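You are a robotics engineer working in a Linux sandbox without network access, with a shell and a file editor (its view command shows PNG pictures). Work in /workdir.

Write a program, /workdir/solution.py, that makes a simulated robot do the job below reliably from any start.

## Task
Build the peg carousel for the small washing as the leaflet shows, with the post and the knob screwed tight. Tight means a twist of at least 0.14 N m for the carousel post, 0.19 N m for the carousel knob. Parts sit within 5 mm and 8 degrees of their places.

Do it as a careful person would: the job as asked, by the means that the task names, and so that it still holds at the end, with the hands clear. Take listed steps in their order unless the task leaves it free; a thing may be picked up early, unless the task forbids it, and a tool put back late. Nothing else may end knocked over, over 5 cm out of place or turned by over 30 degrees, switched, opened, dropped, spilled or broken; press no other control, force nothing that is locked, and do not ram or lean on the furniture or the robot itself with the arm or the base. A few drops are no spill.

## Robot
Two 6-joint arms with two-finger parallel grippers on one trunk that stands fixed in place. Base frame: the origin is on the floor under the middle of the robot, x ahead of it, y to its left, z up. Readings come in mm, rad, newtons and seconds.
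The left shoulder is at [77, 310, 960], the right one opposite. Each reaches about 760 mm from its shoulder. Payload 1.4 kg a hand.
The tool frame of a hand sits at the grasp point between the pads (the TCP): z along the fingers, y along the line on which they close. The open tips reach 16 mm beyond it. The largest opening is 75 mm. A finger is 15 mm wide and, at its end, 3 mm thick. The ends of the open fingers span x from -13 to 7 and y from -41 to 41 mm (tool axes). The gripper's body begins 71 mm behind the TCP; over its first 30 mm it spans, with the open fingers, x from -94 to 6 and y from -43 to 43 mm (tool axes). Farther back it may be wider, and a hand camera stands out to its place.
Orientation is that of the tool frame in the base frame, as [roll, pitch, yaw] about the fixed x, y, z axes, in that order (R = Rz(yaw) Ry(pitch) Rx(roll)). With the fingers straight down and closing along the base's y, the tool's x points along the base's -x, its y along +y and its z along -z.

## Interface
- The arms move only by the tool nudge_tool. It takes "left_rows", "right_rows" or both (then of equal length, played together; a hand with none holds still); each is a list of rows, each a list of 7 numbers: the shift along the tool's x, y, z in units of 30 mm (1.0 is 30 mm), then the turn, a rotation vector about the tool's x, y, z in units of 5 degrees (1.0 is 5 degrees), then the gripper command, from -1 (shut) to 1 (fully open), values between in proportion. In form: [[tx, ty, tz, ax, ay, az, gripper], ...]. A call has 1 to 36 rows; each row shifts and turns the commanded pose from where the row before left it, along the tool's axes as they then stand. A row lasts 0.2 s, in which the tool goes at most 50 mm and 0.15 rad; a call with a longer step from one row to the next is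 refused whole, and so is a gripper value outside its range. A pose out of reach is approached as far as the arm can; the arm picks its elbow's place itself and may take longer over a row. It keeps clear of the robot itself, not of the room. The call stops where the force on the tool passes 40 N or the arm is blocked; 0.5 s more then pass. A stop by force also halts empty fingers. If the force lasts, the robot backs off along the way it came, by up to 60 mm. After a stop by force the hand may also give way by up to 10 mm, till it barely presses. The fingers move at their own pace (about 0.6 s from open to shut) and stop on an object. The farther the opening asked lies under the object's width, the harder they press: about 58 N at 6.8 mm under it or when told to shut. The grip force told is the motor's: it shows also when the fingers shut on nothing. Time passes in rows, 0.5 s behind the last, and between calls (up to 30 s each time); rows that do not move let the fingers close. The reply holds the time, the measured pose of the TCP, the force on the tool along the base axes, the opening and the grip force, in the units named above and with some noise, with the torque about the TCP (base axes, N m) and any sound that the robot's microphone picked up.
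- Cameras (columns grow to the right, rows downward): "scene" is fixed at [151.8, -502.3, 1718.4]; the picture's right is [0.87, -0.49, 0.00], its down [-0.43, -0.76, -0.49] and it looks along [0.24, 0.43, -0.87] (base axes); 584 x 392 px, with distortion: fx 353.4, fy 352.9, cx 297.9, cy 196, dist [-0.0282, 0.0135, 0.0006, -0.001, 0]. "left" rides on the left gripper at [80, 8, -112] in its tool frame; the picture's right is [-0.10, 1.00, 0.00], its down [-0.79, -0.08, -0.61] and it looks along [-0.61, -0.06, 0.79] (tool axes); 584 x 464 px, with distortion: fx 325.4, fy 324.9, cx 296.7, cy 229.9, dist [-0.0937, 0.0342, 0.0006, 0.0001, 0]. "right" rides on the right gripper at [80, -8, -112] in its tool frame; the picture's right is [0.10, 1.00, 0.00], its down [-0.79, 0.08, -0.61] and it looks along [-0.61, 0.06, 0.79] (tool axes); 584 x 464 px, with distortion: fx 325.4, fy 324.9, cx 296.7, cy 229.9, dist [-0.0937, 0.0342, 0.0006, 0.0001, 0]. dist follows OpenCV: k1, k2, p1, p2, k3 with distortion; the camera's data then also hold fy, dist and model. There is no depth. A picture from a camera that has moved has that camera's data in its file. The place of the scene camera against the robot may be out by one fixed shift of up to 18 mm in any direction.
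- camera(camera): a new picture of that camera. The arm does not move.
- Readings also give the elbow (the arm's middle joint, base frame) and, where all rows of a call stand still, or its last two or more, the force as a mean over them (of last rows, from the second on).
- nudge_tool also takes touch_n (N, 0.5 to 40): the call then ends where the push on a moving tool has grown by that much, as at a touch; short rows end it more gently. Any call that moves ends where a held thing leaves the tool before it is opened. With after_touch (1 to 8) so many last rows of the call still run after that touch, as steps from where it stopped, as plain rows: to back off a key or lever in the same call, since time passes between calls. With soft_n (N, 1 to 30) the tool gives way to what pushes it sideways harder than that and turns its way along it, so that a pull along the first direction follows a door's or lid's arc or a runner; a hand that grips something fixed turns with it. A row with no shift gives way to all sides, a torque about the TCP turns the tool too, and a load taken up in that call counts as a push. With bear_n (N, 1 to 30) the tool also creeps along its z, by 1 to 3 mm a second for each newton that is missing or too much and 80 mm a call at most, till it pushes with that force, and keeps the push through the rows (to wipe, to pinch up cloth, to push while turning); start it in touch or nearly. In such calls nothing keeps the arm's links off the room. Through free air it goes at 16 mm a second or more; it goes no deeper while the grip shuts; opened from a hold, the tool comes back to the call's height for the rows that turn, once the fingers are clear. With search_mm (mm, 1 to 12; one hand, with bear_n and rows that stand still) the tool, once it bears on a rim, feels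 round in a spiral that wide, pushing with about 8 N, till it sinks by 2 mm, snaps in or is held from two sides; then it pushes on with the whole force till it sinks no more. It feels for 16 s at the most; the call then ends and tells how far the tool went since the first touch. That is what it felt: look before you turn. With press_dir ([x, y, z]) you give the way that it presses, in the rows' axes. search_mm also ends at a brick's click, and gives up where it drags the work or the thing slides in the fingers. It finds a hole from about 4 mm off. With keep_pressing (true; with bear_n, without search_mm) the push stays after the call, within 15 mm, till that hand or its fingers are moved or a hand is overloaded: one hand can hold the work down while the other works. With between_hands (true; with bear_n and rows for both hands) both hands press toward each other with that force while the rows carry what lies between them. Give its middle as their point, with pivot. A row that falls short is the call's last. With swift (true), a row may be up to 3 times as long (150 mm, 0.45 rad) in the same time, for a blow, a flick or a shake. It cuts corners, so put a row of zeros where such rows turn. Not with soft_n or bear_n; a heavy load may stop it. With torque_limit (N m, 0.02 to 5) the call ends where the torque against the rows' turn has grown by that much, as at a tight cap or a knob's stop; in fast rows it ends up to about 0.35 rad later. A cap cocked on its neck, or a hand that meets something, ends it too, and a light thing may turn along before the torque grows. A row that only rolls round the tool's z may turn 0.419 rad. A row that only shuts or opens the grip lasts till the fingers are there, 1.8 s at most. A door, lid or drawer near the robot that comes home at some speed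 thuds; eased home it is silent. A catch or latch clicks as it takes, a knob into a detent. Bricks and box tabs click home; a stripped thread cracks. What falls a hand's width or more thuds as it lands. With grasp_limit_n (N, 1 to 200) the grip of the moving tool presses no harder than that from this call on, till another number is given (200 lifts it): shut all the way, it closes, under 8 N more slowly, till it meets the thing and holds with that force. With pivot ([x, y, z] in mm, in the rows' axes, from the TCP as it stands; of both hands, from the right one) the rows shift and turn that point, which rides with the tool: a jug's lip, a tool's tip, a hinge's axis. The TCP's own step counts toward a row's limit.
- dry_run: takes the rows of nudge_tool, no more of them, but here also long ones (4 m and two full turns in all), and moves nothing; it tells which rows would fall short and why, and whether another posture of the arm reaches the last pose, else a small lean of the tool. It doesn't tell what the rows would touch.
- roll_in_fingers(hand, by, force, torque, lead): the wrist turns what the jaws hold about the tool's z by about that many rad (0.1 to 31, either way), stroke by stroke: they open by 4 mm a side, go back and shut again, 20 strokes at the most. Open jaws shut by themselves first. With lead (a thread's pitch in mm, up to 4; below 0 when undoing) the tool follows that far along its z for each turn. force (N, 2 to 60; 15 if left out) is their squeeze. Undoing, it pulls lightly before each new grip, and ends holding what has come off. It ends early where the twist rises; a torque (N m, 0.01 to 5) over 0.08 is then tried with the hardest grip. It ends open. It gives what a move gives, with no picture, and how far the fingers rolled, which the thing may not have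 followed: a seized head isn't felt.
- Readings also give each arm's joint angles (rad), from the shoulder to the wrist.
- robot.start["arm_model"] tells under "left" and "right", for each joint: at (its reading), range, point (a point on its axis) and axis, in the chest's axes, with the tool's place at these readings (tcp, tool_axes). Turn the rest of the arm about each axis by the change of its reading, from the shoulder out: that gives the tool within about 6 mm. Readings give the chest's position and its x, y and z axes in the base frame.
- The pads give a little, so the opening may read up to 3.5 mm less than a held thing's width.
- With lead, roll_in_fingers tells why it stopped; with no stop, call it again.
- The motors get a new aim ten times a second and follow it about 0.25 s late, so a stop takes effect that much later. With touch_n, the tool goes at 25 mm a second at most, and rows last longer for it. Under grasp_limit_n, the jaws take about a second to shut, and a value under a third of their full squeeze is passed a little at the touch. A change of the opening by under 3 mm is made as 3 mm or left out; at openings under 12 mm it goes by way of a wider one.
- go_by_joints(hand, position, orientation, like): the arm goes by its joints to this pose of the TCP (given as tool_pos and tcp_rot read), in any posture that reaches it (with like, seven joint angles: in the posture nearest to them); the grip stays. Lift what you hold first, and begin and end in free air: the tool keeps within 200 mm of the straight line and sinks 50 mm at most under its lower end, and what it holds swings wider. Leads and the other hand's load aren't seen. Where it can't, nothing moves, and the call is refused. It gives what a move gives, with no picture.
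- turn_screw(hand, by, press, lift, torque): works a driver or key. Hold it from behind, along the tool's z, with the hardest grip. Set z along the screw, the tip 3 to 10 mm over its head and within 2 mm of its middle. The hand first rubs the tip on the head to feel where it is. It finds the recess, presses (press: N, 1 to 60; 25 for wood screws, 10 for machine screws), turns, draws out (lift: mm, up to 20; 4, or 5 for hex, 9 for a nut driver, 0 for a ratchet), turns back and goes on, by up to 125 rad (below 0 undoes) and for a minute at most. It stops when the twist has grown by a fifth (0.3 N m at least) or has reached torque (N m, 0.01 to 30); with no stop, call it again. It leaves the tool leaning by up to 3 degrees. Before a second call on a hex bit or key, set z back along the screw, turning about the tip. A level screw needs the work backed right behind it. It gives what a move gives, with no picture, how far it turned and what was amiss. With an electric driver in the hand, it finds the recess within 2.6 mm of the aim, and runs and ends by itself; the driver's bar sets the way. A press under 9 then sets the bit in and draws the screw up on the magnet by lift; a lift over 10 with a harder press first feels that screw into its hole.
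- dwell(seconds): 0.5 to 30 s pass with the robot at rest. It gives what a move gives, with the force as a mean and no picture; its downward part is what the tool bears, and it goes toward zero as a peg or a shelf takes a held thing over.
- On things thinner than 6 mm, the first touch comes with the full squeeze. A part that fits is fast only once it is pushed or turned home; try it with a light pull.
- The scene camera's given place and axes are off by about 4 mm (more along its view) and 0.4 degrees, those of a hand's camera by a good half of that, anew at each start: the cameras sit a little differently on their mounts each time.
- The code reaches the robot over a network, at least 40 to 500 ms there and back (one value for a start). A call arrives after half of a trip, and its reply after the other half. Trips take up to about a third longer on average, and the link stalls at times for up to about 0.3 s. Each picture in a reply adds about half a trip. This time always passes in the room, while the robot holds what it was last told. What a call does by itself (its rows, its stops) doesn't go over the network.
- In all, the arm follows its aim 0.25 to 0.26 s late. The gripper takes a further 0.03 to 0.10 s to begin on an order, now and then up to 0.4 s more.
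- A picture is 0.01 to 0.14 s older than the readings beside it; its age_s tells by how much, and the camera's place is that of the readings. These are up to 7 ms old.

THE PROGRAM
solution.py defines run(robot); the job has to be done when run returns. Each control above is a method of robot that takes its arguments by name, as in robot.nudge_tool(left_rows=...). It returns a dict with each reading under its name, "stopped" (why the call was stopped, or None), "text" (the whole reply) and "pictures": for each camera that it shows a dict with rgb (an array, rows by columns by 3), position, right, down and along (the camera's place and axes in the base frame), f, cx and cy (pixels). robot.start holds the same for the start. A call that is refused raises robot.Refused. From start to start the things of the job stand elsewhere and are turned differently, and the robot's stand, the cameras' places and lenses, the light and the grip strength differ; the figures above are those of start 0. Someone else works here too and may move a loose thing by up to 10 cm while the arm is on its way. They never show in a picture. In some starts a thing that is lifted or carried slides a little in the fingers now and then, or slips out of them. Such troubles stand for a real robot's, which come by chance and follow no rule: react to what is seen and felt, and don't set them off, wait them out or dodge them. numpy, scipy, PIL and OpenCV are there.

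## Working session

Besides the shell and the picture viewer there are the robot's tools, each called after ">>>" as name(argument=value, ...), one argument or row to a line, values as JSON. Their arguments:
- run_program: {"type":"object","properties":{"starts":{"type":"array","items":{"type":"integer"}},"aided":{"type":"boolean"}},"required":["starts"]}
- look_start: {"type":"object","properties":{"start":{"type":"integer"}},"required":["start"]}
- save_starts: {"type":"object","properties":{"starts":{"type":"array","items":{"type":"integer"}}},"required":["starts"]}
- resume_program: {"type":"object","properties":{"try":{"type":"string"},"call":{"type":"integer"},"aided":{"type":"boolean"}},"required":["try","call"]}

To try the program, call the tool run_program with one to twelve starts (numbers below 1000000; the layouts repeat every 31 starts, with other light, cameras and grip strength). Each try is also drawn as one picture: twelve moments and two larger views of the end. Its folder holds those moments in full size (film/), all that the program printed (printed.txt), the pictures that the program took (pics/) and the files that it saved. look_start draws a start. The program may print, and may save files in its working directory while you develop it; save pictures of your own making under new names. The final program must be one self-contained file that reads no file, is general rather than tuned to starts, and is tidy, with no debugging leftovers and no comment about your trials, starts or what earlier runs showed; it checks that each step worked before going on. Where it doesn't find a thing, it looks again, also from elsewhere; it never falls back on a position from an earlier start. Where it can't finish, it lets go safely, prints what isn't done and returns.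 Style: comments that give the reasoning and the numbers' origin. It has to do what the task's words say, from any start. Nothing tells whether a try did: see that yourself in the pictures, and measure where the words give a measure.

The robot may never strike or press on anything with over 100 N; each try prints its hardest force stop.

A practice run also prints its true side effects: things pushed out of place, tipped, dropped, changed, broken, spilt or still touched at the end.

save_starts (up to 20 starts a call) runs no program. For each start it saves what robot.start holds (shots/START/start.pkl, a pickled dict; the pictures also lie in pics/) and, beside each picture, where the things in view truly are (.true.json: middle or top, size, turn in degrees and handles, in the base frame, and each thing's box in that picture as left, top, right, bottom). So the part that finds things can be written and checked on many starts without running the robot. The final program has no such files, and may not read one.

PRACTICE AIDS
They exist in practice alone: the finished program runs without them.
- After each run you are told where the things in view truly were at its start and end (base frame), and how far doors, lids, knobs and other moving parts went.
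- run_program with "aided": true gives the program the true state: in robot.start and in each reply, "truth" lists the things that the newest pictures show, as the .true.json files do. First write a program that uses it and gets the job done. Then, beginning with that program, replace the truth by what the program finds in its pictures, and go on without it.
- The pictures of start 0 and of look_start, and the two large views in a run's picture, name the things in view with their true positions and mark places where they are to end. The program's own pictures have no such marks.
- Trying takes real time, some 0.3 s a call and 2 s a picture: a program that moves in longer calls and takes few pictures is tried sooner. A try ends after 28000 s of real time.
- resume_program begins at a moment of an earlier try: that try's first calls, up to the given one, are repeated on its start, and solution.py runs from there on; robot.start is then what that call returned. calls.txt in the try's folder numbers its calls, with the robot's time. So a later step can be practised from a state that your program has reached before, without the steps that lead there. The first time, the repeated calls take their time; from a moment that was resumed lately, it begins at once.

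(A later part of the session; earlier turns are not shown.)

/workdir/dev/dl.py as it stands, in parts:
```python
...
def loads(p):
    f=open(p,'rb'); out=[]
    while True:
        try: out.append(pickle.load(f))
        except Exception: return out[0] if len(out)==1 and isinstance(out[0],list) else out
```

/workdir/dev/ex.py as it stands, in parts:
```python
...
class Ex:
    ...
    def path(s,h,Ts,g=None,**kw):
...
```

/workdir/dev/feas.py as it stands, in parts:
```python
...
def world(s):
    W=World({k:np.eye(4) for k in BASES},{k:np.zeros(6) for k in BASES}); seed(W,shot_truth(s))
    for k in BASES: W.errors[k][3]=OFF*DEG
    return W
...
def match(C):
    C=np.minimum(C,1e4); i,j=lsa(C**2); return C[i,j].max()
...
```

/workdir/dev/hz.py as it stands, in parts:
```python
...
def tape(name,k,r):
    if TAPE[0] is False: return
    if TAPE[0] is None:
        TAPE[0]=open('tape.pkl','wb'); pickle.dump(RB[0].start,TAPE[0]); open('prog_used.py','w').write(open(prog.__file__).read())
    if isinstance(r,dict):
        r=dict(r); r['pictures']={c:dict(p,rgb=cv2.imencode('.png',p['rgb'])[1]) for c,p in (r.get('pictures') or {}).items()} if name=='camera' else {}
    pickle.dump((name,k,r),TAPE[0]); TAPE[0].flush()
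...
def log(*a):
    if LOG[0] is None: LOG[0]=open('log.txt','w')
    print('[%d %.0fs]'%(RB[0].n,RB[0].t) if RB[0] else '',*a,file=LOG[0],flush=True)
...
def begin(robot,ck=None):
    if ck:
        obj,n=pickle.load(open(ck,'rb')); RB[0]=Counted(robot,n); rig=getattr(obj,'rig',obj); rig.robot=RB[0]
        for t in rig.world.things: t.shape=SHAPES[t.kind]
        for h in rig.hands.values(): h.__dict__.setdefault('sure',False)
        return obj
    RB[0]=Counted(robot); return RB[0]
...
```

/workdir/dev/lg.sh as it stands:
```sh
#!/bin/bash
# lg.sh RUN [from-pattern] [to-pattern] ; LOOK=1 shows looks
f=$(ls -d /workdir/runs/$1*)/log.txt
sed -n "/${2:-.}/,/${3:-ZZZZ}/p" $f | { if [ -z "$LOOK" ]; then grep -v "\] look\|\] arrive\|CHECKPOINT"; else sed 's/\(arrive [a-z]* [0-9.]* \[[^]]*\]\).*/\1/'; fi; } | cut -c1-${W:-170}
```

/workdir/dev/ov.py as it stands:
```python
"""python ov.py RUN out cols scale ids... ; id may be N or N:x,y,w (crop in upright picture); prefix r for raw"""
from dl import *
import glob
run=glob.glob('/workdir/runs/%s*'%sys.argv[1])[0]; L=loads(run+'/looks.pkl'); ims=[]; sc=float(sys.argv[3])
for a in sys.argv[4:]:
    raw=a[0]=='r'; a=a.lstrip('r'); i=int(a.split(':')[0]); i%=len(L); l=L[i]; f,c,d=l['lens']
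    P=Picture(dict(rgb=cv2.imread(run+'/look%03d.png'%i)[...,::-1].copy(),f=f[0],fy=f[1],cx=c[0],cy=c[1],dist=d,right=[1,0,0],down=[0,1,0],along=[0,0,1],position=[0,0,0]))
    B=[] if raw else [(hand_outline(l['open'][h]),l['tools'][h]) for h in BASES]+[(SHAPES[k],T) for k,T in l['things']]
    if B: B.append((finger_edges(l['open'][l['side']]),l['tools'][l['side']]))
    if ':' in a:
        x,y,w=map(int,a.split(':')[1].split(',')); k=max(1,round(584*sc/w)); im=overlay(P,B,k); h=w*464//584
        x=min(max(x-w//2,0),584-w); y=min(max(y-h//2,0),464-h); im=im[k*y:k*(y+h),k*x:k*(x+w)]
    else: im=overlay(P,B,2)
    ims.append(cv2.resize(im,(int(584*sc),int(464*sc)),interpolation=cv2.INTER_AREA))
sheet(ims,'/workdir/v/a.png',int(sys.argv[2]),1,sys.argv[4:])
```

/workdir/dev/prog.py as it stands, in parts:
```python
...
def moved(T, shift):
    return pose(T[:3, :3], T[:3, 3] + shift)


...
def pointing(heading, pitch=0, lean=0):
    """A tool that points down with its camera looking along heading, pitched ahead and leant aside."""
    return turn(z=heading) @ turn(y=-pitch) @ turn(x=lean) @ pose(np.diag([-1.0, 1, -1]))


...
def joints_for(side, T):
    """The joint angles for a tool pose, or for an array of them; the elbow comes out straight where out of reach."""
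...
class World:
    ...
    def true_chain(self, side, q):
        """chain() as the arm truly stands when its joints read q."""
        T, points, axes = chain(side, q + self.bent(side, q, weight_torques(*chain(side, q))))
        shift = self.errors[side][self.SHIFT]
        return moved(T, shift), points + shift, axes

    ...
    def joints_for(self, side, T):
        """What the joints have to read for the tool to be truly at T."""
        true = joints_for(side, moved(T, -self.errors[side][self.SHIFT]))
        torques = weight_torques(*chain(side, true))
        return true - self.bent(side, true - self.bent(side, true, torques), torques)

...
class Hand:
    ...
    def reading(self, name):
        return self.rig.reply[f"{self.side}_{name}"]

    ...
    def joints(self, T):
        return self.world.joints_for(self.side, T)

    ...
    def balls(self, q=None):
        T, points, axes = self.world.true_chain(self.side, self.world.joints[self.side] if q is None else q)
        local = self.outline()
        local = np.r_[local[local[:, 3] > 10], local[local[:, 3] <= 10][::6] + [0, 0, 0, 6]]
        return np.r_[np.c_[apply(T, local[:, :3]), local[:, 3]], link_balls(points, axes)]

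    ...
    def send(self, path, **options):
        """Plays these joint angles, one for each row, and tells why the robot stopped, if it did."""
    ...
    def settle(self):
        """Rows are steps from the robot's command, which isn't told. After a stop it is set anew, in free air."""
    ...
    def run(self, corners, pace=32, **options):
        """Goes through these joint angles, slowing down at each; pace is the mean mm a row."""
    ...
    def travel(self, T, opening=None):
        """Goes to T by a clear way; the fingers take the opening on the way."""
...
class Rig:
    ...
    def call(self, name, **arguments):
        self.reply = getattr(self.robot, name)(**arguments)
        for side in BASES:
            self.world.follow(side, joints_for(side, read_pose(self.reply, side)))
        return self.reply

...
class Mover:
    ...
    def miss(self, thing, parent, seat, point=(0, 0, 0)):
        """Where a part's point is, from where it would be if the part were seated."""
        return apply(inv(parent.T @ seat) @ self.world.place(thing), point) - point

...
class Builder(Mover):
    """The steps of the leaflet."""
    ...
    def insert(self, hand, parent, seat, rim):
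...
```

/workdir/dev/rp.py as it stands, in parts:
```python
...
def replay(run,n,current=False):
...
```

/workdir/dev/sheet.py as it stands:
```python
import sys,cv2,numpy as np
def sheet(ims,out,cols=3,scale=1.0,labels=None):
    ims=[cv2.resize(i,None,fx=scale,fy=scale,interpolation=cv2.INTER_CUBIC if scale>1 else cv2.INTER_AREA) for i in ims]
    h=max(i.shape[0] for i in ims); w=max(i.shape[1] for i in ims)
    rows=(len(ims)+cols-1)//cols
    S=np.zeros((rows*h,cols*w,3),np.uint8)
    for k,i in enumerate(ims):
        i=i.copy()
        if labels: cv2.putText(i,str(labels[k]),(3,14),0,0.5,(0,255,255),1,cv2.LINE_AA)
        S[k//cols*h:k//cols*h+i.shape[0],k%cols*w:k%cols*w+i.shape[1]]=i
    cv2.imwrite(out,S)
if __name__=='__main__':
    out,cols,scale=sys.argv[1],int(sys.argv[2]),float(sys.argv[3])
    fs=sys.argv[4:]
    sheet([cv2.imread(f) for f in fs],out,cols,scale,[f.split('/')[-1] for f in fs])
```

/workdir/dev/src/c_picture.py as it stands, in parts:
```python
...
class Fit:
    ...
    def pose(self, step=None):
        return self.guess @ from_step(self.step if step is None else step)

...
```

```bash
cd /workdir/dev; ./lg.sh 029_start1 "===== hub" | cut -c1-150 | head -90
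```

```text
[171 507s] ===== hub
[174 520s] missing [] []
[174 520s] plan 41.28 right hub grasp 30 spin 0
[183 537s] in hand [ 0.24 -0.43  1.8  -0.28 -0.05 -0.33]
[197 567s] aligned [ 0.17  0.71 53.61]
[199 570s] lowered to 47 [-0.57  0.82 46.95] [1.7, 2.3, 0.9]
[201 574s] lowered to -1.5 [0.13 0.55 0.74] [0.8, 1.3, 3.1]
[204 578s] after True [ 0.18  0.46  0.47  0.11 -0.11  0.44]
[204 578s] ===== arm
[204 578s] plan 30.73 left arm grasp 7.0 spin 0
[214 602s] in hand [-2.09 -1.02  0.53 -2.21  0.51  0.26]
[236 647s] aligned [-0.29 -1.49 25.11]
[238 650s] lowered to 17 [-0.04 -1.59 18.55] [1.3, -1.5, 0.9]
[240 653s] lowered to -1.5 [-0.29 -1.6   0.78] [0.8, -1.4, 1.2]
[243 657s] after False [-0.05 -0.   -2.54  0.    3.   -0.  ]
[243 657s] ===== arm
[245 664s] missing [] []
[245 664s] plan 85.49 left arm grasp 10 spin 0
[254 678s] in hand [6.2  3.12 0.13 4.03 0.65 1.12]
[254 678s] TROUBLE the arm sits so in the fingers that it can't be brought in
[264 696s] plan 85.9 left arm grasp 10 spin 0
[273 709s] in hand [ 0.27  2.63 -0.31 -0.57  0.17 -1.26]
[277 725s] view [ 0.62  0.76 -0.17] [ 3.37  1.2  36.26]
[279 732s] view [-0.29  0.77 -0.57] [ 6.   -3.04 34.86]
[279 732s] TROUBLE there is no clear way for the hand
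[289 756s] plan 87.56 left arm grasp 10 spin 0
[299 777s] in hand [-0.73  4.13 -0.38 -0.47  0.12 -3.19]
[303 793s] view [ 0.62  0.76 -0.17] [ 1.1  -0.63 36.58]
[305 799s] view [-0.08  0.82 -0.57] [ 1.46 -0.8  35.71]
[321 828s] aligned [ 0.16 -0.24 24.96]
[323 831s] lowered to 17 [-0.72 -0.17 20.1 ] [-1.3, 0.5, 2.3]
[326 839s] view [ 0.9   0.09 -0.42] [ 2.61 -4.21 33.27]
[340 863s] aligned [ 0.13  0.17 24.83]
[340 863s] TROUBLE the arm or its place can't be made out
[347 884s] view [ 0.62  0.76 -0.17] [ 0.63 -0.42 40.76]
[349 891s] view [ 0.89 -0.15 -0.42] [ 0.48  0.73 40.51]
[350 893s] TEXT ['left hand out of reach, approached as far as the arm can: row 1 (row 1: the arm would meet the other arm; short by 10.0 mm and 0.052
[350 893s] TROUBLE the arm fell short of a pose
[353 897s] TEXT ['left hand out of reach, approached as far as the arm can: row 2 (row 2: the arm would meet the other arm; short by 15.0 mm and 0.0 r
[359 915s] view [ 0.63  0.76 -0.17] [ 0.62 -0.78 36.72]
[361 922s] view [-0.29  0.77 -0.57] [ 0.81  0.11 36.26]
[371 940s] aligned [ 0.12 -0.03 24.69]
[373 942s] lowered to 17 [-0.01  0.61 17.31] [0.6, 0.7, 1.3]
[375 945s] lowered to -1.5 [0.63 0.58 0.7 ] [-0.5, -0.2, 1.4]
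[378 949s] after True [-0.03 -1.19 -3.21 -0.01  3.19 -1.09]
[378 949s] ===== arm
[378 949s] plan 31.66 left arm grasp 7.0 spin 0
[388 977s] in hand [-1.8  -0.91 -0.24 -2.21 -0.22  0.19]
[401 1006s] aligned [-0.22 -0.12 25.28]
[403 1009s] lowered to 17 [-0.91 -0.28 17.35] [0.7, -2.0, 0.4]
[405 1012s] lowered to -1.5 [-0.97 -0.73 -0.6 ] [1.0, -0.7, 0.9]
[408 1016s] after True [-0.14  0.18 -1.86  0.52  2.25 -0.66]
[408 1016s] ===== arm
[408 1016s] plan 61.16 left arm grasp 7.0 spin 0
[417 1034s] in hand [-1.03 -0.22  0.3  -1.3   0.33 -0.31]
[439 1080s] aligned [-0.8   1.29 23.78]
[441 1083s] lowered to 17 [-1.58  0.03 18.34] [2.7, -1.2, 2.4]
[443 1086s] lowered to -1.5 [4.22 1.17 7.95] [-1.0, 0.2, 14.6]
[462 1120s] aligned [ 0.93 -0.06 24.74]
[464 1122s] lowered to 17 [ 0.77  0.68 17.71] [2.1, -0.3, 1.1]
[466 1125s] lowered to -1.5 [ 1.85 -0.07  5.88] [-1.1, 0.4, 14.6]
[487 1164s] aligned [-5.6   4.28 24.03]
[489 1169s] lowered to 17 [-2.44  4.23 19.63] [-2.1, 0.6, -0.9]
[491 1172s] lowered to -1.5 [ 1.44 -0.28  5.27] [2.0, 3.4, 16.3]
[510 1206s] aligned [ 0.21  0.65 24.56]
[512 1208s] lowered to 17 [ 0.6   1.24 18.71] [1.7, -0.2, -0.2]
[514 1211s] lowered to -1.5 [2.29 0.7  4.97] [-0.6, 3.0, 7.7]
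[523 1228s] aligned [ 0.18  0.18 25.02]
[525 1230s] lowered to 17 [ 0.44  0.24 17.82] [1.2, -1.1, 0.6]
[527 1233s] lowered to -1.5 [ 2.77 -1.53  5.67] [2.8, 3.4, 16.0]
[528 1236s] TROUBLE the arm doesn't go in
[551 1274s] aligned [ 0.47  0.9  24.74]
[553 1277s] lowered to 17 [-0.17  1.2  18.98] [0.4, -0.3, -0.3]
[555 1279s] lowered to -1.5 [ 1.4  -0.33  6.04] [2.1, 3.2, 15.6]
[573 1311s] aligned [ 0.16  0.79 24.97]
[575 1314s] lowered to 17 [-0.52  0.73 17.83] [1.6, -2.1, 0.8]
[577 1317s] lowered to -1.5 [ 1.15 -0.91  5.8 ] [2.2, 2.2, 13.0]
[597 1353s] aligned [-0.34  1.09 24.26]
[599 1356s] lowered to 17 [-0.26  1.19 16.74] [1.9, -0.7, 1.7]
[601 1359s] lowered to -1.5 [ 1.19 -0.35  5.71] [1.0, 1.1, 10.6]
[620 1394s] aligned [ 0.16  1.5  24.98]
[622 1396s] lowered to 17 [ 0.16  2.07 16.74] [1.8, -1.3, 1.1]
[624 1399s] lowered to -1.5 [1.76 1.49 5.78] [1.3, 2.1, 13.2]
[643 1433s] aligned [ 1.62  3.63 24.9 ]
[645 1436s] lowered to 17 [ 0.64  3.05 18.  ] [3.3, -1.3, 0.5]
[647 1438s] lowered to -1.5 [1.94 0.69 5.71] [1.7, 1.7, 13.6]
[648 1442s] TROUBLE the arm doesn't go in
[658 1464s] plan 64.09 left arm grasp 7.0 spin 0
[667 1478s] in hand [ 0.14 -0.03  0.88 -0.62  0.21  0.1 ]
[689 1523s] aligned [ 3.85 12.72 26.18]
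```

```bash
cd /workdir/dev; LOOK=1 W=200 ./lg.sh 029_start1 "^.408 " "^.466 " | grep -v arrive | head -30; python3 ov.py 029_start1 2 1 133 r139 139 r140
```

```text
[408 1016s] look 129 left dish 0.83/1.2 hub 0.77/0.3 foot 0.80/0.1 disc 0.74/0.6 arm 0.75/0.7 arm 0.39/1.3 post 0.58/0.1 peg 0.72(c0.5)/0.1
[408 1016s] after True [-0.14  0.18 -1.86  0.52  2.25 -0.66]
[408 1016s] ===== arm
[408 1016s] plan 61.16 left arm grasp 7.0 spin 0
[410 1024s] look 130 left arm 0.82/2.3 arm t 0.50/0.5 arm 0.87/2.3 arm 0.90/0.1
[413 1029s] look 131 left arm t 0.54/2.3 arm 0.69/0.5 arm 0.70/0.4 arm 0.79/0.1
[417 1034s] look 132 left arm 0.88/1.2 arm t 0.50/0.2 arm* 0.78/0.7 arm 0.90/0.1
[417 1034s] in hand [-1.03 -0.22  0.3  -1.3   0.33 -0.31]
[419 1044s] look 133 left dish 0.68/6.7 disc 0.80/1.3 foot 0.82/0.1 hub 0.66/0.1 peg t 0.72/0.3 arm 0.92/0.9 arm* 0.79/1.1 arm 0.26/0.2 peg 0.71/0.0
[423 1051s] look 134 left dish 0.71/1.6 disc 0.81/1.6 foot 0.83/0.1 hub 0.66/0.2 peg t 0.73/0.1 arm 0.91/0.6 arm* 0.76/0.1 arm 0.30/0.4 peg 0.67/0.0
[427 1058s] look 135 left dish 0.72/0.4 disc 0.81/0.3 foot 0.86/0.1 hub 0.61/0.2 peg t 0.76/0.1 arm 0.92/0.4 arm* 0.75/0.1 arm 0.26/0.4
[431 1065s] look 136 left dish 0.70/0.9 disc 0.79/0.7 foot 0.86/0.1 hub 0.60/0.1 peg t 0.75/0.1 arm 0.92/0.3 arm* 0.75/0.1 arm 0.28/0.5
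[435 1073s] look 137 left dish 0.69/1.1 disc 0.82/0.2 foot 0.86/0.1 hub 0.68/0.1 peg t 0.73/0.0 arm 0.92/0.2 arm* 0.75/0.0 arm 0.26/0.3 peg 0.71/0.0
[439 1080s] look 138 left dish 0.72/0.4 disc 0.82/0.2 foot 0.82/0.1 hub 0.68/0.0 peg t 0.76/0.0 arm 0.92/0.2 arm* 0.77/0.0 arm 0.28/0.4
[439 1080s] aligned [-0.8   1.29 23.78]
[441 1083s] look 139 left dish 0.73/2.1 disc 0.83/1.4 foot 0.84/0.1 hub 0.63/0.1 peg t 0.75/0.1 arm 0.90/0.5 arm* 0.75/0.0 arm 0.31/1.6 peg 0.71/0.0
[441 1083s] lowered to 17 [-1.58  0.03 18.34] [2.7, -1.2, 2.4]
[443 1086s] look 140 left dish 0.74/1.3 disc 0.89/2.5 foot 0.88/0.1 hub 0.66/0.0 peg t 0.77/0.1 arm 0.21/0.2 arm* 0.45(c0.5)/0.1 arm* 0.86(c0.5)/10.5 arm 0.29/0.7 peg 0.71(c0.6)/0.0
[443 1086s] lowered to -1.5 [4.22 1.17 7.95] [-1.0, 0.2, 14.6]
[448 1095s] look 141 left dish 0.70/3.1 disc 0.83/0.7 foot 0.89/0.1 hub 0.60/0.2 peg t 0.73/0.1 arm 0.92/1.6 arm* 0.53(c0.6)/0.8 arm 0.30/0.8 peg 0.63/0.0
[450 1098s] look 142 left dish 0.70/1.2 foot 0.85/0.2 disc 0.82/0.3 hub 0.63/0.1 peg t 0.78/0.0 arm 0.92/0.2 arm* 0.52/0.1 arm 0.29/0.6
[454 1105s] look 143 left dish 0.71/1.1 disc 0.83/0.3 foot 0.85/0.0 hub 0.67/0.0 peg t 0.73/0.1 arm 0.92/0.2 arm* 0.53/0.1 arm 0.27/0.6
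[458 1112s] look 144 left dish 0.69/0.8 foot 0.87/0.2 disc 0.81/0.1 hub 0.56/0.0 peg t 0.75/0.1 arm 0.92/0.1 arm* 0.54/0.1 arm 0.26/0.7
[462 1120s] look 145 left dish 0.69/0.9 disc 0.81/0.2 foot 0.86/0.1 hub 0.60/0.1 peg t 0.76/0.1 arm 0.91/0.1 arm* 0.55/0.1 arm 0.31/0.5 peg 0.70(c0.6)/0.0
[462 1120s] aligned [ 0.93 -0.06 24.74]
[464 1122s] look 146 left dish 0.72/1.0 foot 0.87/0.1 disc 0.83/1.2 hub 0.50/0.2 hub 0.57/0.7 peg t 0.76/0.1 arm 0.89/0.6 arm* 0.55(c0.6)/0.0 arm 0.29/0.3 peg 0.67(c0.6)/0.0
[464 1122s] lowered to 17 [ 0.77  0.68 17.71] [2.1, -0.3, 1.1]
[466 1125s] look 147 left dish 0.75/0.8 foot 0.87/0.3 disc 0.83/1.4 hub 0.56/0.1 peg t 0.77/0.1 arm* 0.49(c0.6)/0.0 arm* 0.86(c0.6)/12.1 arm 0.18/0.1 arm 0.39/1.9 peg 0.68(c0.6)/0.0
```

View /workdir/v/a.png

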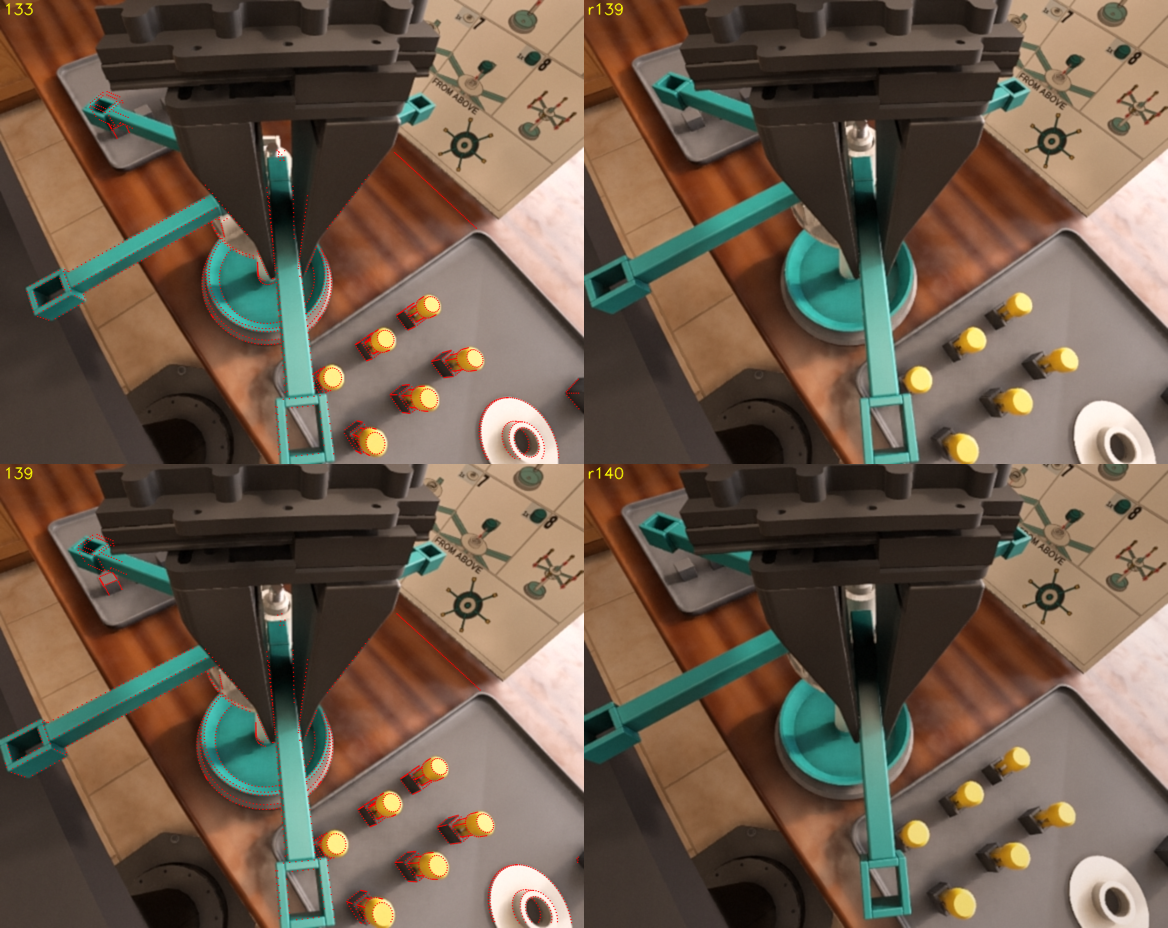

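```bash
cd /workdir/dev; python3 ov.py 029_start1 3 0.7 r138:278,170,120 r139:278,170,120 r140:278,170,120 138:278,170,120 139:278,170,120 140:278,170,120; cat > t6.py <<'E'
from dl import *
T=loads('/workdir/runs/029_start1/tape.pkl')
last=None
for i in range(236,470):
    nm,k,r=T[i]
    if isinstance(r,str) or nm!='camera': continue
    tr=[(t['name'][-5:],t['centre'],t['yaw'],t['tilt']) for t in r.get('truth') or [] if t['centre'][2]>900]
    if tr!=last and (i<245 or i>430): print(i,tr)
    last=tr
E
python3 t6.py | cut -c1-260
```

```text
236 [('l hub', [343.0, 67.0, 953.0], -61.0, 0), ('l arm', [301.0, 143.0, 976.0], 120.0, 1)]
238 [('l hub', [343.0, 67.0, 953.0], -63.0, 0), ('l arm', [302.0, 143.0, 969.0], 120.0, 1)]
240 [('l hub', [343.0, 67.0, 953.0], -63.0, 0), ('l arm', [302.0, 143.0, 951.0], 120.0, 1)]
243 [('l hub', [343.0, 67.0, 954.0], -63.0, 1), ('l arm', [304.0, 144.0, 947.0], 117.0, 4)]
431 [('l hub', [343.0, 67.0, 954.0], -64.0, 1), ('l arm', [256.0, 72.0, 948.0], 176.0, 3), ('l arm', [296.0, -7.0, 978.0], -123.0, 4), ('l arm', [429.0, 61.0, 949.0], -4.0, 3), ('l arm', [304.0, 144.0, 947.0], 116.0, 4)]
435 [('l hub', [343.0, 67.0, 954.0], -64.0, 1), ('l arm', [256.0, 72.0, 948.0], 176.0, 3), ('l arm', [296.0, -5.0, 978.0], -123.0, 4), ('l arm', [429.0, 61.0, 949.0], -4.0, 3), ('l arm', [304.0, 144.0, 947.0], 116.0, 4)]
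439 [('l hub', [343.0, 67.0, 954.0], -64.0, 1), ('l arm', [256.0, 72.0, 948.0], 176.0, 3), ('l arm', [297.0, -5.0, 977.0], -123.0, 4), ('l arm', [429.0, 61.0, 949.0], -4.0, 3), ('l arm', [304.0, 144.0, 947.0], 116.0, 4)]
441 [('l hub', [343.0, 66.0, 953.0], -64.0, 0), ('l arm', [256.0, 72.0, 948.0], 176.0, 3), ('l arm', [297.0, -4.0, 971.0], -123.0, 4), ('l arm', [429.0, 61.0, 949.0], -4.0, 3), ('l arm', [304.0, 144.0, 948.0], 116.0, 3)]
443 [('l hub', [343.0, 66.0, 954.0], -63.0, 1), ('l arm', [256.0, 70.0, 948.0], 177.0, 3), ('l arm', [296.0, -7.0, 959.0], -122.0, 13), ('l arm', [429.0, 62.0, 949.0], -3.0, 3), ('l arm', [303.0, 143.0, 949.0], 117.0, 2)]
448 [('l hub', [343.0, 67.0, 954.0], -63.0, 1), ('l arm', [257.0, 70.0, 948.0], 177.0, 3), ('l arm', [298.0, -2.0, 972.0], -123.0, 14), ('l arm', [430.0, 63.0, 949.0], -3.0, 3), ('l arm', [303.0, 143.0, 948.0], 117.0, 3)]
450 [('l hub', [343.0, 67.0, 954.0], -63.0, 1), ('l arm', [257.0, 70.0, 948.0], 177.0, 3), ('l arm', [300.0, -4.0, 975.0], -121.0, 14), ('l arm', [430.0, 63.0, 949.0], -3.0, 3), ('l arm', [303.0, 143.0, 948.0], 117.0, 3)]
454 [('l hub', [343.0, 67.0, 954.0], -63.0, 1), ('l arm', [257.0, 70.0, 948.0], 177.0, 3), ('l arm', [300.0, -6.0, 975.0], -121.0, 14), ('l arm', [430.0, 63.0, 949.0], -3.0, 3), ('l arm', [303.0, 143.0, 948.0], 117.0, 3)]
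458 [('l hub', [343.0, 67.0, 954.0], -63.0, 1), ('l arm', [257.0, 70.0, 948.0], 177.0, 3), ('l arm', [300.0, -5.0, 975.0], -121.0, 14), ('l arm', [430.0, 63.0, 949.0], -3.0, 3), ('l arm', [303.0, 143.0, 948.0], 117.0, 3)]
462 [('l hub', [343.0, 67.0, 954.0], -63.0, 1), ('l arm', [257.0, 70.0, 948.0], 177.0, 3), ('l arm', [298.0, -5.0, 974.0], -121.0, 14), ('l arm', [430.0, 63.0, 949.0], -3.0, 3), ('l arm', [303.0, 143.0, 948.0], 117.0, 3)]
464 [('l hub', [343.0, 67.0, 954.0], -63.0, 1), ('l arm', [257.0, 70.0, 948.0], 177.0, 3), ('l arm', [299.0, -6.0, 968.0], -121.0, 14), ('l arm', [430.0, 63.0, 949.0], -3.0, 3), ('l arm', [303.0, 143.0, 948.0], 117.0, 3)]
466 [('l hub', [343.0, 66.0, 954.0], -62.0, 1), ('l arm', [257.0, 69.0, 947.0], 178.0, 4), ('l arm', [298.0, -5.0, 956.0], -121.0, 16), ('l arm', [430.0, 63.0, 950.0], -2.0, 2), ('l arm', [302.0, 143.0, 949.0], 118.0, 3)]
```

View /workdir/v/a.png

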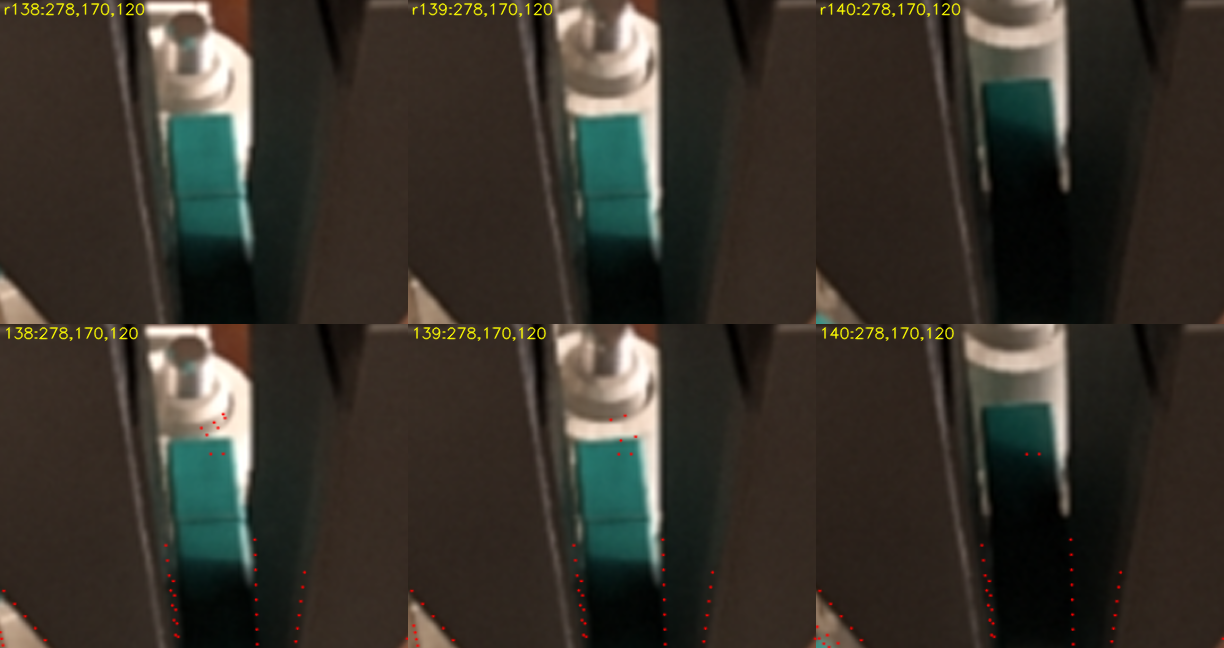

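```bash
cd /workdir/runs; for d in 029_*; do echo $d $(ls $d/look*.png | wc -l) $(wc -l < $d/calls.txt); ls -l --time-style=full-iso $d/look000.png $d/log.txt $d/ck_end.pkl | awk '{print $7,$9}'; done; tail -3 029_start1/log.txt | cut -c1-200; du -sh /workdir/runs; df -h /workdir | tail -1; cd ../dev; cat > t7.py <<'E'
import cProfile,pstats,time
from rp import replay
t=time.time()
cProfile.run("replay('029_start1',470,True)","/tmp/prof")
print(time.time()-t)
s=pstats.Stats('/tmp/prof'); s.sort_stats('cumtime').print_stats('prog.py',22)
E
python3 t7.py | cut -c1-120 | grep -v "^$" | tail -26
```

```text
029_start0 184 623
23:39:29.151069464 029_start0/ck_end.pkl
23:39:29.151069464 029_start0/log.txt
23:05:52.072593613 029_start0/look000.png
029_start1 238 763
23:46:36.097366463 029_start1/ck_end.pkl
23:46:36.097366463 029_start1/log.txt
23:05:49.708593500 029_start1/look000.png
029_start9 62 307
23:27:36.737635697 029_start9/ck_end.pkl
23:27:36.737635697 029_start9/log.txt
23:05:49.276593479 029_start9/look000.png
[763 1670s] FAIL prog.NoWay: the arm sits so in the fingers that it can't be brought in ['arm']
[763 1670s] peg:20 peg:21 peg:20 peg:21 hub:21 disc:23 peg tray dish:20 foot:20 post peg:22 peg:22 leaflet arm(170):19!T arm:22 arm:487 arm:22 knob arm:1491 arm:1498 arm tray
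[763 1670s] CHECKPOINT end 763
1.3G	/workdir/runs
/dev/vda        252G  2.8G   79G   4% /
   Ordered by: cumulative time
   List reduced from 2684 to 267 due to restriction <'prog.py'>
   List reduced from 267 to 22 due to restriction <22>
   ncalls  tottime  percall  cumtime  percall filename:lineno(function)
        1    0.000    0.000   96.677   96.677 /workdir/dev/prog.py:2161(build)
        9    0.000    0.000   63.569    7.063 /workdir/dev/prog.py:2149(attempt)
       11    0.011    0.001   47.265    4.297 /workdir/dev/prog.py:1987(mount)
      148    0.047    0.000   34.813    0.235 /workdir/dev/prog.py:906(see)
       11    0.004    0.000   34.466    3.133 /workdir/dev/prog.py:1767(scan)
      136    0.001    0.000   33.301    0.245 /workdir/dev/prog.py:1463(look)
        1    0.001    0.001   33.108   33.108 /workdir/dev/prog.py:1795(survey)
       12    0.007    0.001   31.721    2.643 /workdir/dev/prog.py:1782(explore)
     1132    0.025    0.000   29.479    0.026 /workdir/dev/prog.py:900(fit)
     1132    0.032    0.000   28.787    0.025 /workdir/dev/prog.py:610(__init__)
       10    0.000    0.000   28.618    2.862 /workdir/dev/prog.py:1187(find_all)
       80    0.005    0.000   27.762    0.347 /workdir/dev/prog.py:1102(find)
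       10    0.026    0.003   24.804    2.480 /workdir/dev/prog.py:2010(insert)
     6513    2.042    0.000   18.644    0.003 /workdir/dev/prog.py:565(unhidden)
    13721    4.749    0.000   17.653    0.001 /workdir/dev/prog.py:1221(clearance)
       57    0.002    0.000   17.246    0.303 /workdir/dev/prog.py:1425(travel)
       57    0.103    0.002   16.876    0.296 /workdir/dev/prog.py:1384(route)
    38271    8.024    0.000   16.773    0.000 /workdir/dev/prog.py:310(hides)
      444    0.468    0.001   15.728    0.035 /workdir/dev/prog.py:1045(matches)
     5468    0.137    0.000   14.638    0.003 /workdir/dev/prog.py:582(seen_edges)
      724    0.056    0.000   12.396    0.017 /workdir/dev/prog.py:1399(clear)
        9    0.001    0.000   11.496    1.277 /workdir/dev/prog.py:1927(fetch)
```

```bash
cd /workdir/dev; cat > t8.py <<'E'
import os,re,sys,glob,numpy as np
for d in sorted(glob.glob('/workdir/runs/%s*'%sys.argv[1])):
    rows=[]
    for l in open(d+'/log.txt'):
        m=re.match(r'\[(\d+) (\d+)s\] look (\d+)',l)
        if m: rows.append((int(m[1]),int(m[2]),int(m[3]),os.path.getmtime(d+'/look%03d.png'%int(m[3]))))
    r=np.array(rows); D=np.diff(r,axis=0)
    print(d[-10:],' '.join('%.0fmin:%ds/%dp'%((r[i,3]-r[0,3])/60,r[i,1],r[i,2]) for i in range(0,len(r),max(1,len(r)//8))))
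    for name,s in (('first',slice(12,60)),('last',slice(-45,None))):
        x=np.linalg.lstsq(D[s,:3],D[s,3],rcond=None)[0]; print('  ',name,'per call %.2f per robot s %.2f per picture %.2f'%tuple(x))
E
python3 t8.py 029; nproc; uptime; free -g | head -2
```

```text
029_start0 0min:6s/0p 4min:177s/23p 9min:389s/46p 15min:593s/69p 19min:700s/92p 22min:793s/115p 26min:904s/138p 31min:1015s/161p
   first per call 0.43 per robot s 1.05 per picture 1.83
   last per call 0.87 per robot s 1.55 per picture -0.01
029_start1 0min:4s/0p 5min:210s/29p 12min:567s/58p 17min:732s/87p 21min:940s/116p 25min:1120s/145p 30min:1279s/174p 35min:1442s/203p 40min:1643s/232p
   first per call 0.54 per robot s 1.01 per picture 1.22
   last per call -0.97 per robot s 1.72 per picture 2.77
029_start9 0min:4s/0p 1min:45s/7p 2min:98s/14p 3min:124s/21p 4min:164s/28p 5min:198s/35p 6min:266s/42p 13min:452s/49p 18min:626s/56p
   first per call -0.24 per robot s 2.06 per picture -2.15
   last per call -0.16 per robot s 1.99 per picture -1.78
2
 01:30:11 up  5:55,  0 users,  load average: 0.72, 0.32, 0.12
               total        used        free      shared  buff/cache   available
Mem:               3           0           3           0           0           3
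```

```bash
cd /workdir/dev; cat > t6.py <<'E'
from rp import replay
M=replay('029_start1',349)
from hz import *
import prog
L,R=M.hands['left'],M.hands['right']
a,b=L.balls(),R.balls()
d=cdist(a[:,:3],b[:,:3])-a[:,3:]-b[:,3]; i,j=np.unravel_index(d.argmin(),d.shape)
print(d.min(),i,len(a),a[i].round(),j,len(b),b[j].round())
for h in (L,R):
    T,p,ax=M.world.true_chain(h.side,M.world.joints[h.side]); print(h.side,T[:3,3].round(),T[:3,2].round(2),p.round()[2:5].tolist())
for i in (350,353): print([k for k in M.tape[i][2] if 'reach' in k],[l for l in M.tape[i][2]['text'].split('\n') if 'reach' in l])
E
python3 t6.py; cat > t9.py <<'E'
import re,glob,sys,numpy as np
for d in sorted(glob.glob('/workdir/runs/%s*'%sys.argv[1])):
    first=[];later=[];miss=[];n=[]
    for l in open(d+'/log.txt'):
        m=re.match(r'\[.*?\] arrive (\w+) ([\d.]+) \[(.*?)\] \[(.*?)\] (.*)',l)
        if m:
            es=[np.array(e.split(),float) for e in m[5].split('|')]
            if float(m[2])<3: first.append(es[0]); later+=es[1:]; miss.append(float(m[2])); n.append(len(es))
    print(d[-8:],len(miss),'tries %.1f'%np.mean(n),'miss pct',np.percentile(miss,[25,50,75,90]).round(2),'first',np.median(np.abs(first),0).round(2),'later',np.median(np.abs(later),0).round(2))
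E
python3 t9.py 029; grep arrive /workdir/runs/029_start1/log.txt | sed -n 32,40p | cut -c1-220; sed -n 1,60p dl.py | grep -n "def " 
```

```text
again: the arm sits so in the fingers that it can't be brought in
again: there is no clear way for the hand
again: the arm or its place can't be made out
39.7465067070115 120 143 [392.  81. 996.   6.] 49 123 [ 358.   56. 1027.    6.]
left [ 453.   93. 1001.] [ 0.14 -0.99 -0.01] [[223.0, 293.0, 1181.0], [401.0, 272.0, 1003.0], [474.0, 264.0, 1001.0]]
right [ 345.   94. 1032.] [ 0.72 -0.07 -0.69] [[147.0, -140.0, 1180.0], [245.0, 82.0, 1249.0], [255.0, 104.0, 1178.0]]
['left hand out of reach, approached as far as the arm can'] ['left hand out of reach, approached as far as the arm can: row 1 (row 1: the arm would meet the other arm; short by 10.0 mm and 0.052 rad)']
['left hand out of reach, approached as far as the arm can'] ['left hand out of reach, approached as far as the arm can: row 2 (row 2: the arm would meet the other arm; short by 15.0 mm and 0.0 rad)']
9_start0 56 tries 2.4 miss pct [0.56 0.83 1.7  2.38] first [0.08 0.15 0.22 0.34 0.13 0.11] later [0.07 0.11 0.15 0.29 0.12 0.08]
9_start1 105 tries 2.6 miss pct [0.44 0.8  1.14 1.45] first [0.09 0.14 0.21 0.2  0.1  0.13] later [0.07 0.15 0.19 0.15 0.08 0.12]
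9_start9 13 tries 2.1 miss pct [0.56 0.76 1.28 1.68] first [0.07 0.19 0.45 0.28 0.2  0.08] later [0.06 0.16 0.32 0.31 0.08 0.08]
[316 821s] arrive left 0.44 [ -7.  33. 120. -60. -71.  89.] [ 1.  1.  1. -1.  1.  1.]  0.08  0.26 -0.11 -0.19 -0.12  0.21 |  0.04 -0.06  0.47 -0.30  0.02  0.30 |  0.02 -0.33 -0.05  0.50 -0.06 -0.81
[320 828s] arrive left 0.35 [ -7.  33. 120. -60. -71.  89.] [ 1.  1.  1. -1.  1.  1.]  0.09 -0.10 -0.17  0.16  0.01 -0.31 | -0.20 -0.26 -0.01  0.33  0.07 -0.25 | -0.02 -0.26  0.21  0.10  0.18 -0.23
[329 846s] arrive left 1.46 [ -7.  35. 116. -60. -76.  90.] [ 1.  1.  1. -1. -1.  1.]  0.07  0.19 -0.39  0.11 -0.08  0.07 |  0.15 -0.31  0.27  0.42 -0.04 -0.44 | -0.02  0.60 -0.31 -0.87  0.02  0.77
[333 853s] arrive left 0.55 [ -7.  35. 116. -60. -76.  91.] [ 1.  1.  1. -1. -1.  1.] -0.04 -0.28  0.17  1.10  0.04 -0.89 | -0.10  0.01  0.13  0.36  0.16  0.22 |  0.01  0.21 -0.15 -0.50 -0.06  0.49
[337 860s] arrive left 0.60 [ -7.  36. 116. -60. -76.  91.] [ 1.  1.  1. -1. -1.  1.]  0.16  0.26  0.27 -1.16 -0.19  0.89 |  0.01  0.11 -0.18 -0.10 -0.03 -0.18 | -0.05  0.03 -0.17 -0.03 -0.03 -0.18
[339 863s] arrive left 0.22 [ -7.  36. 116. -60. -76.  91.] [ 1.  1.  1. -1. -1.  1.] -0.02 -0.12  0.05  0.23  0.05 -0.16
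[364 929s] arrive left 0.63 [ -7.  35. 116. -60. -76.  90.] [ 1.  1.  1. -1.  1.  1.]  0.02  0.06  0.08 -1.13  0.07  0.54 |  0.03 -0.49  0.18  1.02 -0.12 -0.61 | -0.06  0.13 -0.34  0.21 -0.14  0.20
[368 936s] arrive left 0.28 [ -7.  35. 116. -61. -76.  90.] [ 1.  1.  1. -1.  1.  1.] -0.06 -0.20 -0.22  1.20 -0.03 -0.81 |  0.14  0.20  0.01 -0.15 -0.12  0.34 | -0.10 -0.19 -0.32  0.82 -0.23 -0.69
[370 940s] arrive left 0.24 [ -7.  35. 116. -61. -76.  90.] [ 1.  1.  1. -1.  1.  1.]  0.01 -0.22  0.13  0.20  0.08 -0.23
9:def truth_poses(things):
15:def seed(world,things,sig=0.5):
27:def overlay(pic,bodies,k=2,hands=2,flip=True):
35:def read_pose(r,side): return pose(Rotation.from_euler('xyz',r[side+'_tcp_rot']).as_matrix(),r[side+'_tool_pos'])
36:def shot(s): return pickle.load(open(f'/workdir/shots/{s}/start.pkl','rb'))
37:def shot_truth(s): return json.load(open(f'/workdir/shots/{s}/pics/000_scene.true.json'))['things']
39:def loads(p):
```

```bash
cd /workdir/dev; grep "arrive\|aligned" /workdir/runs/029_start1/log.txt | awk -F'[][ ]' '$2>420 && $2<465 || $2>530 && $2<575' | sed 's/\[\([0-9]*\) [0-9]*s\] arrive left/\1/' | sed 's/  */ /g' | cut -c1-190; sed -n 9,26p dl.py
```

```text
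422 1.57 [-39. 17. 83. 75. -11. 98.] [ 1. -1. 1. -1. 1. 1.] -0.00 0.11 -0.41 -0.05 -0.06 0.13 | -0.26 0.08 -0.28 0.39 0.16 0.09 | 0.04 0.27 -0.33 0.04 0.12 -0.05
426 0.46 [-39. 17. 83. 75. -11. 98.] [ 1. -1. 1. -1. 1. 1.] 0.09 0.19 0.05 -0.02 -0.04 0.05 | 0.06 0.33 -0.85 0.52 -0.03 -0.28 | -0.03 0.07 0.04 0.00 0.08 -0.21
430 0.79 [-39. 17. 83. 75. -11. 98.] [ 1. -1. 1. -1. 1. 1.] 0.09 0.28 -0.42 0.08 -0.18 -0.07 | 0.06 -0.16 0.09 0.05 0.10 -0.13 | 0.19 0.15 -0.31 0.40 -0.23 -0.17
434 1.09 [-39. 17. 83. 75. -11. 98.] [ 1. -1. 1. -1. 1. 1.] 0.01 -0.54 0.92 -0.70 -0.10 -0.01 | 0.15 -0.14 0.32 -0.12 -0.15 -0.00 | -0.08 0.23 -0.19 -0.06 0.04 -0.05
438 1.14 [-39. 17. 83. 75. -11. 98.] [ 1. -1. 1. -1. 1. 1.] -0.04 0.05 -0.06 0.20 -0.02 0.15 | -0.00 -0.17 0.22 -0.01 -0.13 -0.01 | -0.31 0.10 -0.39 0.34 0.22 0.15
[439 1080s] aligned [-0.8 1.29 23.78]
447 1.08 [-39. 18. 83. 75. -11. 98.] [-1. -1. 1. -1. 1. 1.] 0.13 -0.18 0.27 -0.20 -0.01 0.02 | -0.01 0.08 -0.35 0.14 0.22 -0.03 | 0.07 -0.26 0.31 -0.45 0.03 0.12
449 0.30 [-39. 17. 83. 75. -11. 99.] [-1. -1. 1. -1. 1. 1.] -0.01 0.10 0.01 -0.02 0.06 0.06
453 1.26 [-39. 17. 83. 74. -11. 99.] [-1. -1. 1. -1. 1. 1.] -0.06 0.21 -0.18 0.01 0.10 0.03 | 0.09 0.26 -0.08 -0.09 -0.11 -0.34 | 0.16 -0.13 0.24 -0.10 -0.03 -0.17
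457 0.76 [-39. 17. 84. 74. -11. 99.] [-1. -1. 1. -1. 1. 1.] -0.08 -0.31 0.20 0.06 0.04 -0.04 | 0.08 -0.02 0.14 -0.17 -0.08 -0.07 | 0.07 -0.23 0.45 -0.28 -0.08 -0.06
461 1.62 [-39. 17. 84. 74. -11. 99.] [-1. -1. 1. -1. 1. 1.] -0.17 -0.03 0.02 0.03 0.03 0.09 | -0.04 0.11 -0.19 -0.12 0.06 0.07 | 0.19 0.31 -0.39 0.13 -0.10 -0.14
[462 1120s] aligned [ 0.93 -0.06 24.74]
534 1.25 [-34. 21. 81. 79. -24. 94.] [ 1. -1. 1. -1. 1. 1.] -0.06 0.53 -0.84 0.38 -0.27 -0.07 | 0.12 0.03 -0.39 0.48 0.19 -0.14 | -0.15 0.18 -0.23 -0.09 0.14 0.10
538 1.43 [-34. 21. 81. 79. -24. 94.] [ 1. -1. 1. -1. 1. 1.] 0.17 -0.11 0.15 -0.11 -0.00 -0.26 | -0.04 -0.17 0.16 -0.14 -0.01 0.17 | 0.09 -0.09 0.12 0.23 -0.15 -0.06
542 0.97 [-34. 21. 81. 79. -24. 94.] [ 1. -1. 1. -1. 1. 1.] -0.05 0.50 -0.68 0.27 0.12 0.02 | -0.05 0.09 0.08 -0.16 0.07 -0.05 | 0.25 0.13 -0.15 0.13 -0.27 -0.39
546 0.87 [-34. 21. 81. 79. -24. 94.] [ 1. -1. 1. -1. 1. 1.] -0.12 -0.09 0.09 -0.16 -0.06 0.18 | -0.19 -0.10 0.01 0.05 0.15 0.30 | 0.20 0.13 0.03 0.13 -0.20 -0.30
550 1.11 [-33. 21. 81. 79. -24. 94.] [ 1. -1. 1. -1. 1. 1.] -0.13 -0.29 0.47 -0.30 0.28 0.11 | 0.04 0.01 -0.09 0.08 0.05 -0.11 | 0.11 -0.02 -0.13 0.13 0.10 -0.05
[551 1274s] aligned [ 0.47 0.9 24.74]
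557 0.31 [-34. 21. 81. 79. -24. 94.] [ 1. -1. 1. -1. 1. -1.] -0.03 -0.08 0.18 -0.22 0.00 0.00
561 0.80 [-33. 21. 81. 78. -24. 94.] [ 1. -1. 1. -1. 1. -1.] 0.04 -0.30 0.25 -0.01 -0.20 -0.29 | -0.06 0.07 -0.25 0.06 -0.10 -0.02 | 0.15 0.05 0.18 -0.15 -0.10 -0.24
565 0.47 [-33. 21. 81. 78. -24. 94.] [ 1. -1. 1. -1. 1. -1.] 0.22 0.06 -0.02 0.08 0.15 -0.33 | -0.11 0.04 0.17 -0.08 -0.04 0.11 | -0.05 -0.30 0.21 -0.21 -0.01 0.29
569 0.45 [-33. 21. 81. 78. -24. 94.] [ 1. -1. 1. -1. 1. -1.] -0.18 -0.04 -0.16 0.03 -0.00 0.12 | -0.02 0.23 -0.32 0.24 -0.02 -0.00 | 0.07 0.04 -0.10 0.13 -0.01 -0.05
572 0.18 [-33. 21. 81. 78. -24. 94.] [ 1. -1. 1. -1. 1. -1.] 0.09 -0.27 0.37 -0.19 -0.05 -0.16 | -0.02 -0.01 0.01 -0.06 0.06 0.04
[573 1311s] aligned [ 0.16 0.79 24.97]
def truth_poses(things):
    out=[]
    for t in things:
        k=KIND.get(t['name'])
        if k: out.append((k,at(t['centre'][0],t['centre'][1],t['foot_top_z'][0],t['yaw']),t))
    return out
def seed(world,things,sig=0.5):
    P=truth_poses(things); flat=lambda mm,d:spread([mm,mm,0.05],[0.03,0.03,d])
    for k,T,t in P:
        if k in ('knob','post'): continue
        if t['tilt']>45:
            T=at(*t['centre'],t['yaw'])@turn(x=90)@at(z=-17); world.add(k,T,spread(2,5))
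        else: world.add(k,T,flat(sig,0.7))
    hub=world.one('hub').T; tray=world.add('peg tray',hub@at(-68,99),flat(1,0.7))
    post=world.add('post',tray.T@POST_HOLDER,spread([1.5,1.5,.1],[1,1,.01]))
    arms=[a for a in world.all('arm') if tilt_of(a.T)<5]; far=max(arms,key=lambda a:a.T[0,3])
    world.add('knob',far.T@at(-1.6,49.4),flat(2,.01))
    world.add('arm tray',far.T@inv(ARM_RESTS[-1]),flat(1.5,1))
```

```bash
cd /workdir/dev; cat > /workdir/solution.py <<'E'
import sys; sys.path.insert(0,'/workdir/dev')
from hz import *
def run(robot):
    M=Builder(begin(robot)); h=M.hands['left']; rig=M.rig
    T=pose(pointing(-20,15)[:3,:3],(380,200,1050)); h.travel(T); q=h.joints(T); C=h.command.copy()
    def pos(): return np.array(h.reading('tool_pos'))-C[:3,3]
    def go(shifts,**o): h.send([joints_for('left',moved(C,np.array(s,float))) for s in shifts],**o); return pos()
    def rep(name,f,n=8):
        t=RB[0].t; P=np.array([f(i) for i in range(n)]); log(name,'%.1fs'%((RB[0].t-t)/n),'mean',P.mean(0).round(2),'sd',P.std(0).round(2),'|',' '.join('%.1f,%.1f,%.1f'%tuple(p) for p in P))
    z=(0,0,0)
    rep('still1',lambda i:go([z])); rep('still4',lambda i:go([z]*4),6)
    rep('x+',lambda i:go([(0.4*i,0,0)]),14); rep('x-',lambda i:go([(5.2-0.4*i,0,0)]),14)
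    u=np.array([6,6,8.])
    rep('runup',lambda i:go([u*k for k in (1,1,.5,.15,0)]))
    rep('runup+still',lambda i:go([u*k for k in (1,1,.5,.15,0,0,0,0)]))
    rep('touch',lambda i:go([u*k for k in (1,1,.5,.15,0)],touch_n=30),6)
    def gj(i):
        go([u,u]); h.command=C.copy(); h.sure=False; h.settle(); return pos()
    rep('joints',gj,6)
    def dw(i):
        go([u*k for k in (1,1,.5,.15,0)]); a=pos(); rig.call('dwell',seconds=0.6); return pos()-a
    rep('dwell change',dw,4)
E
cd /workdir
```

```text
(no output)
```

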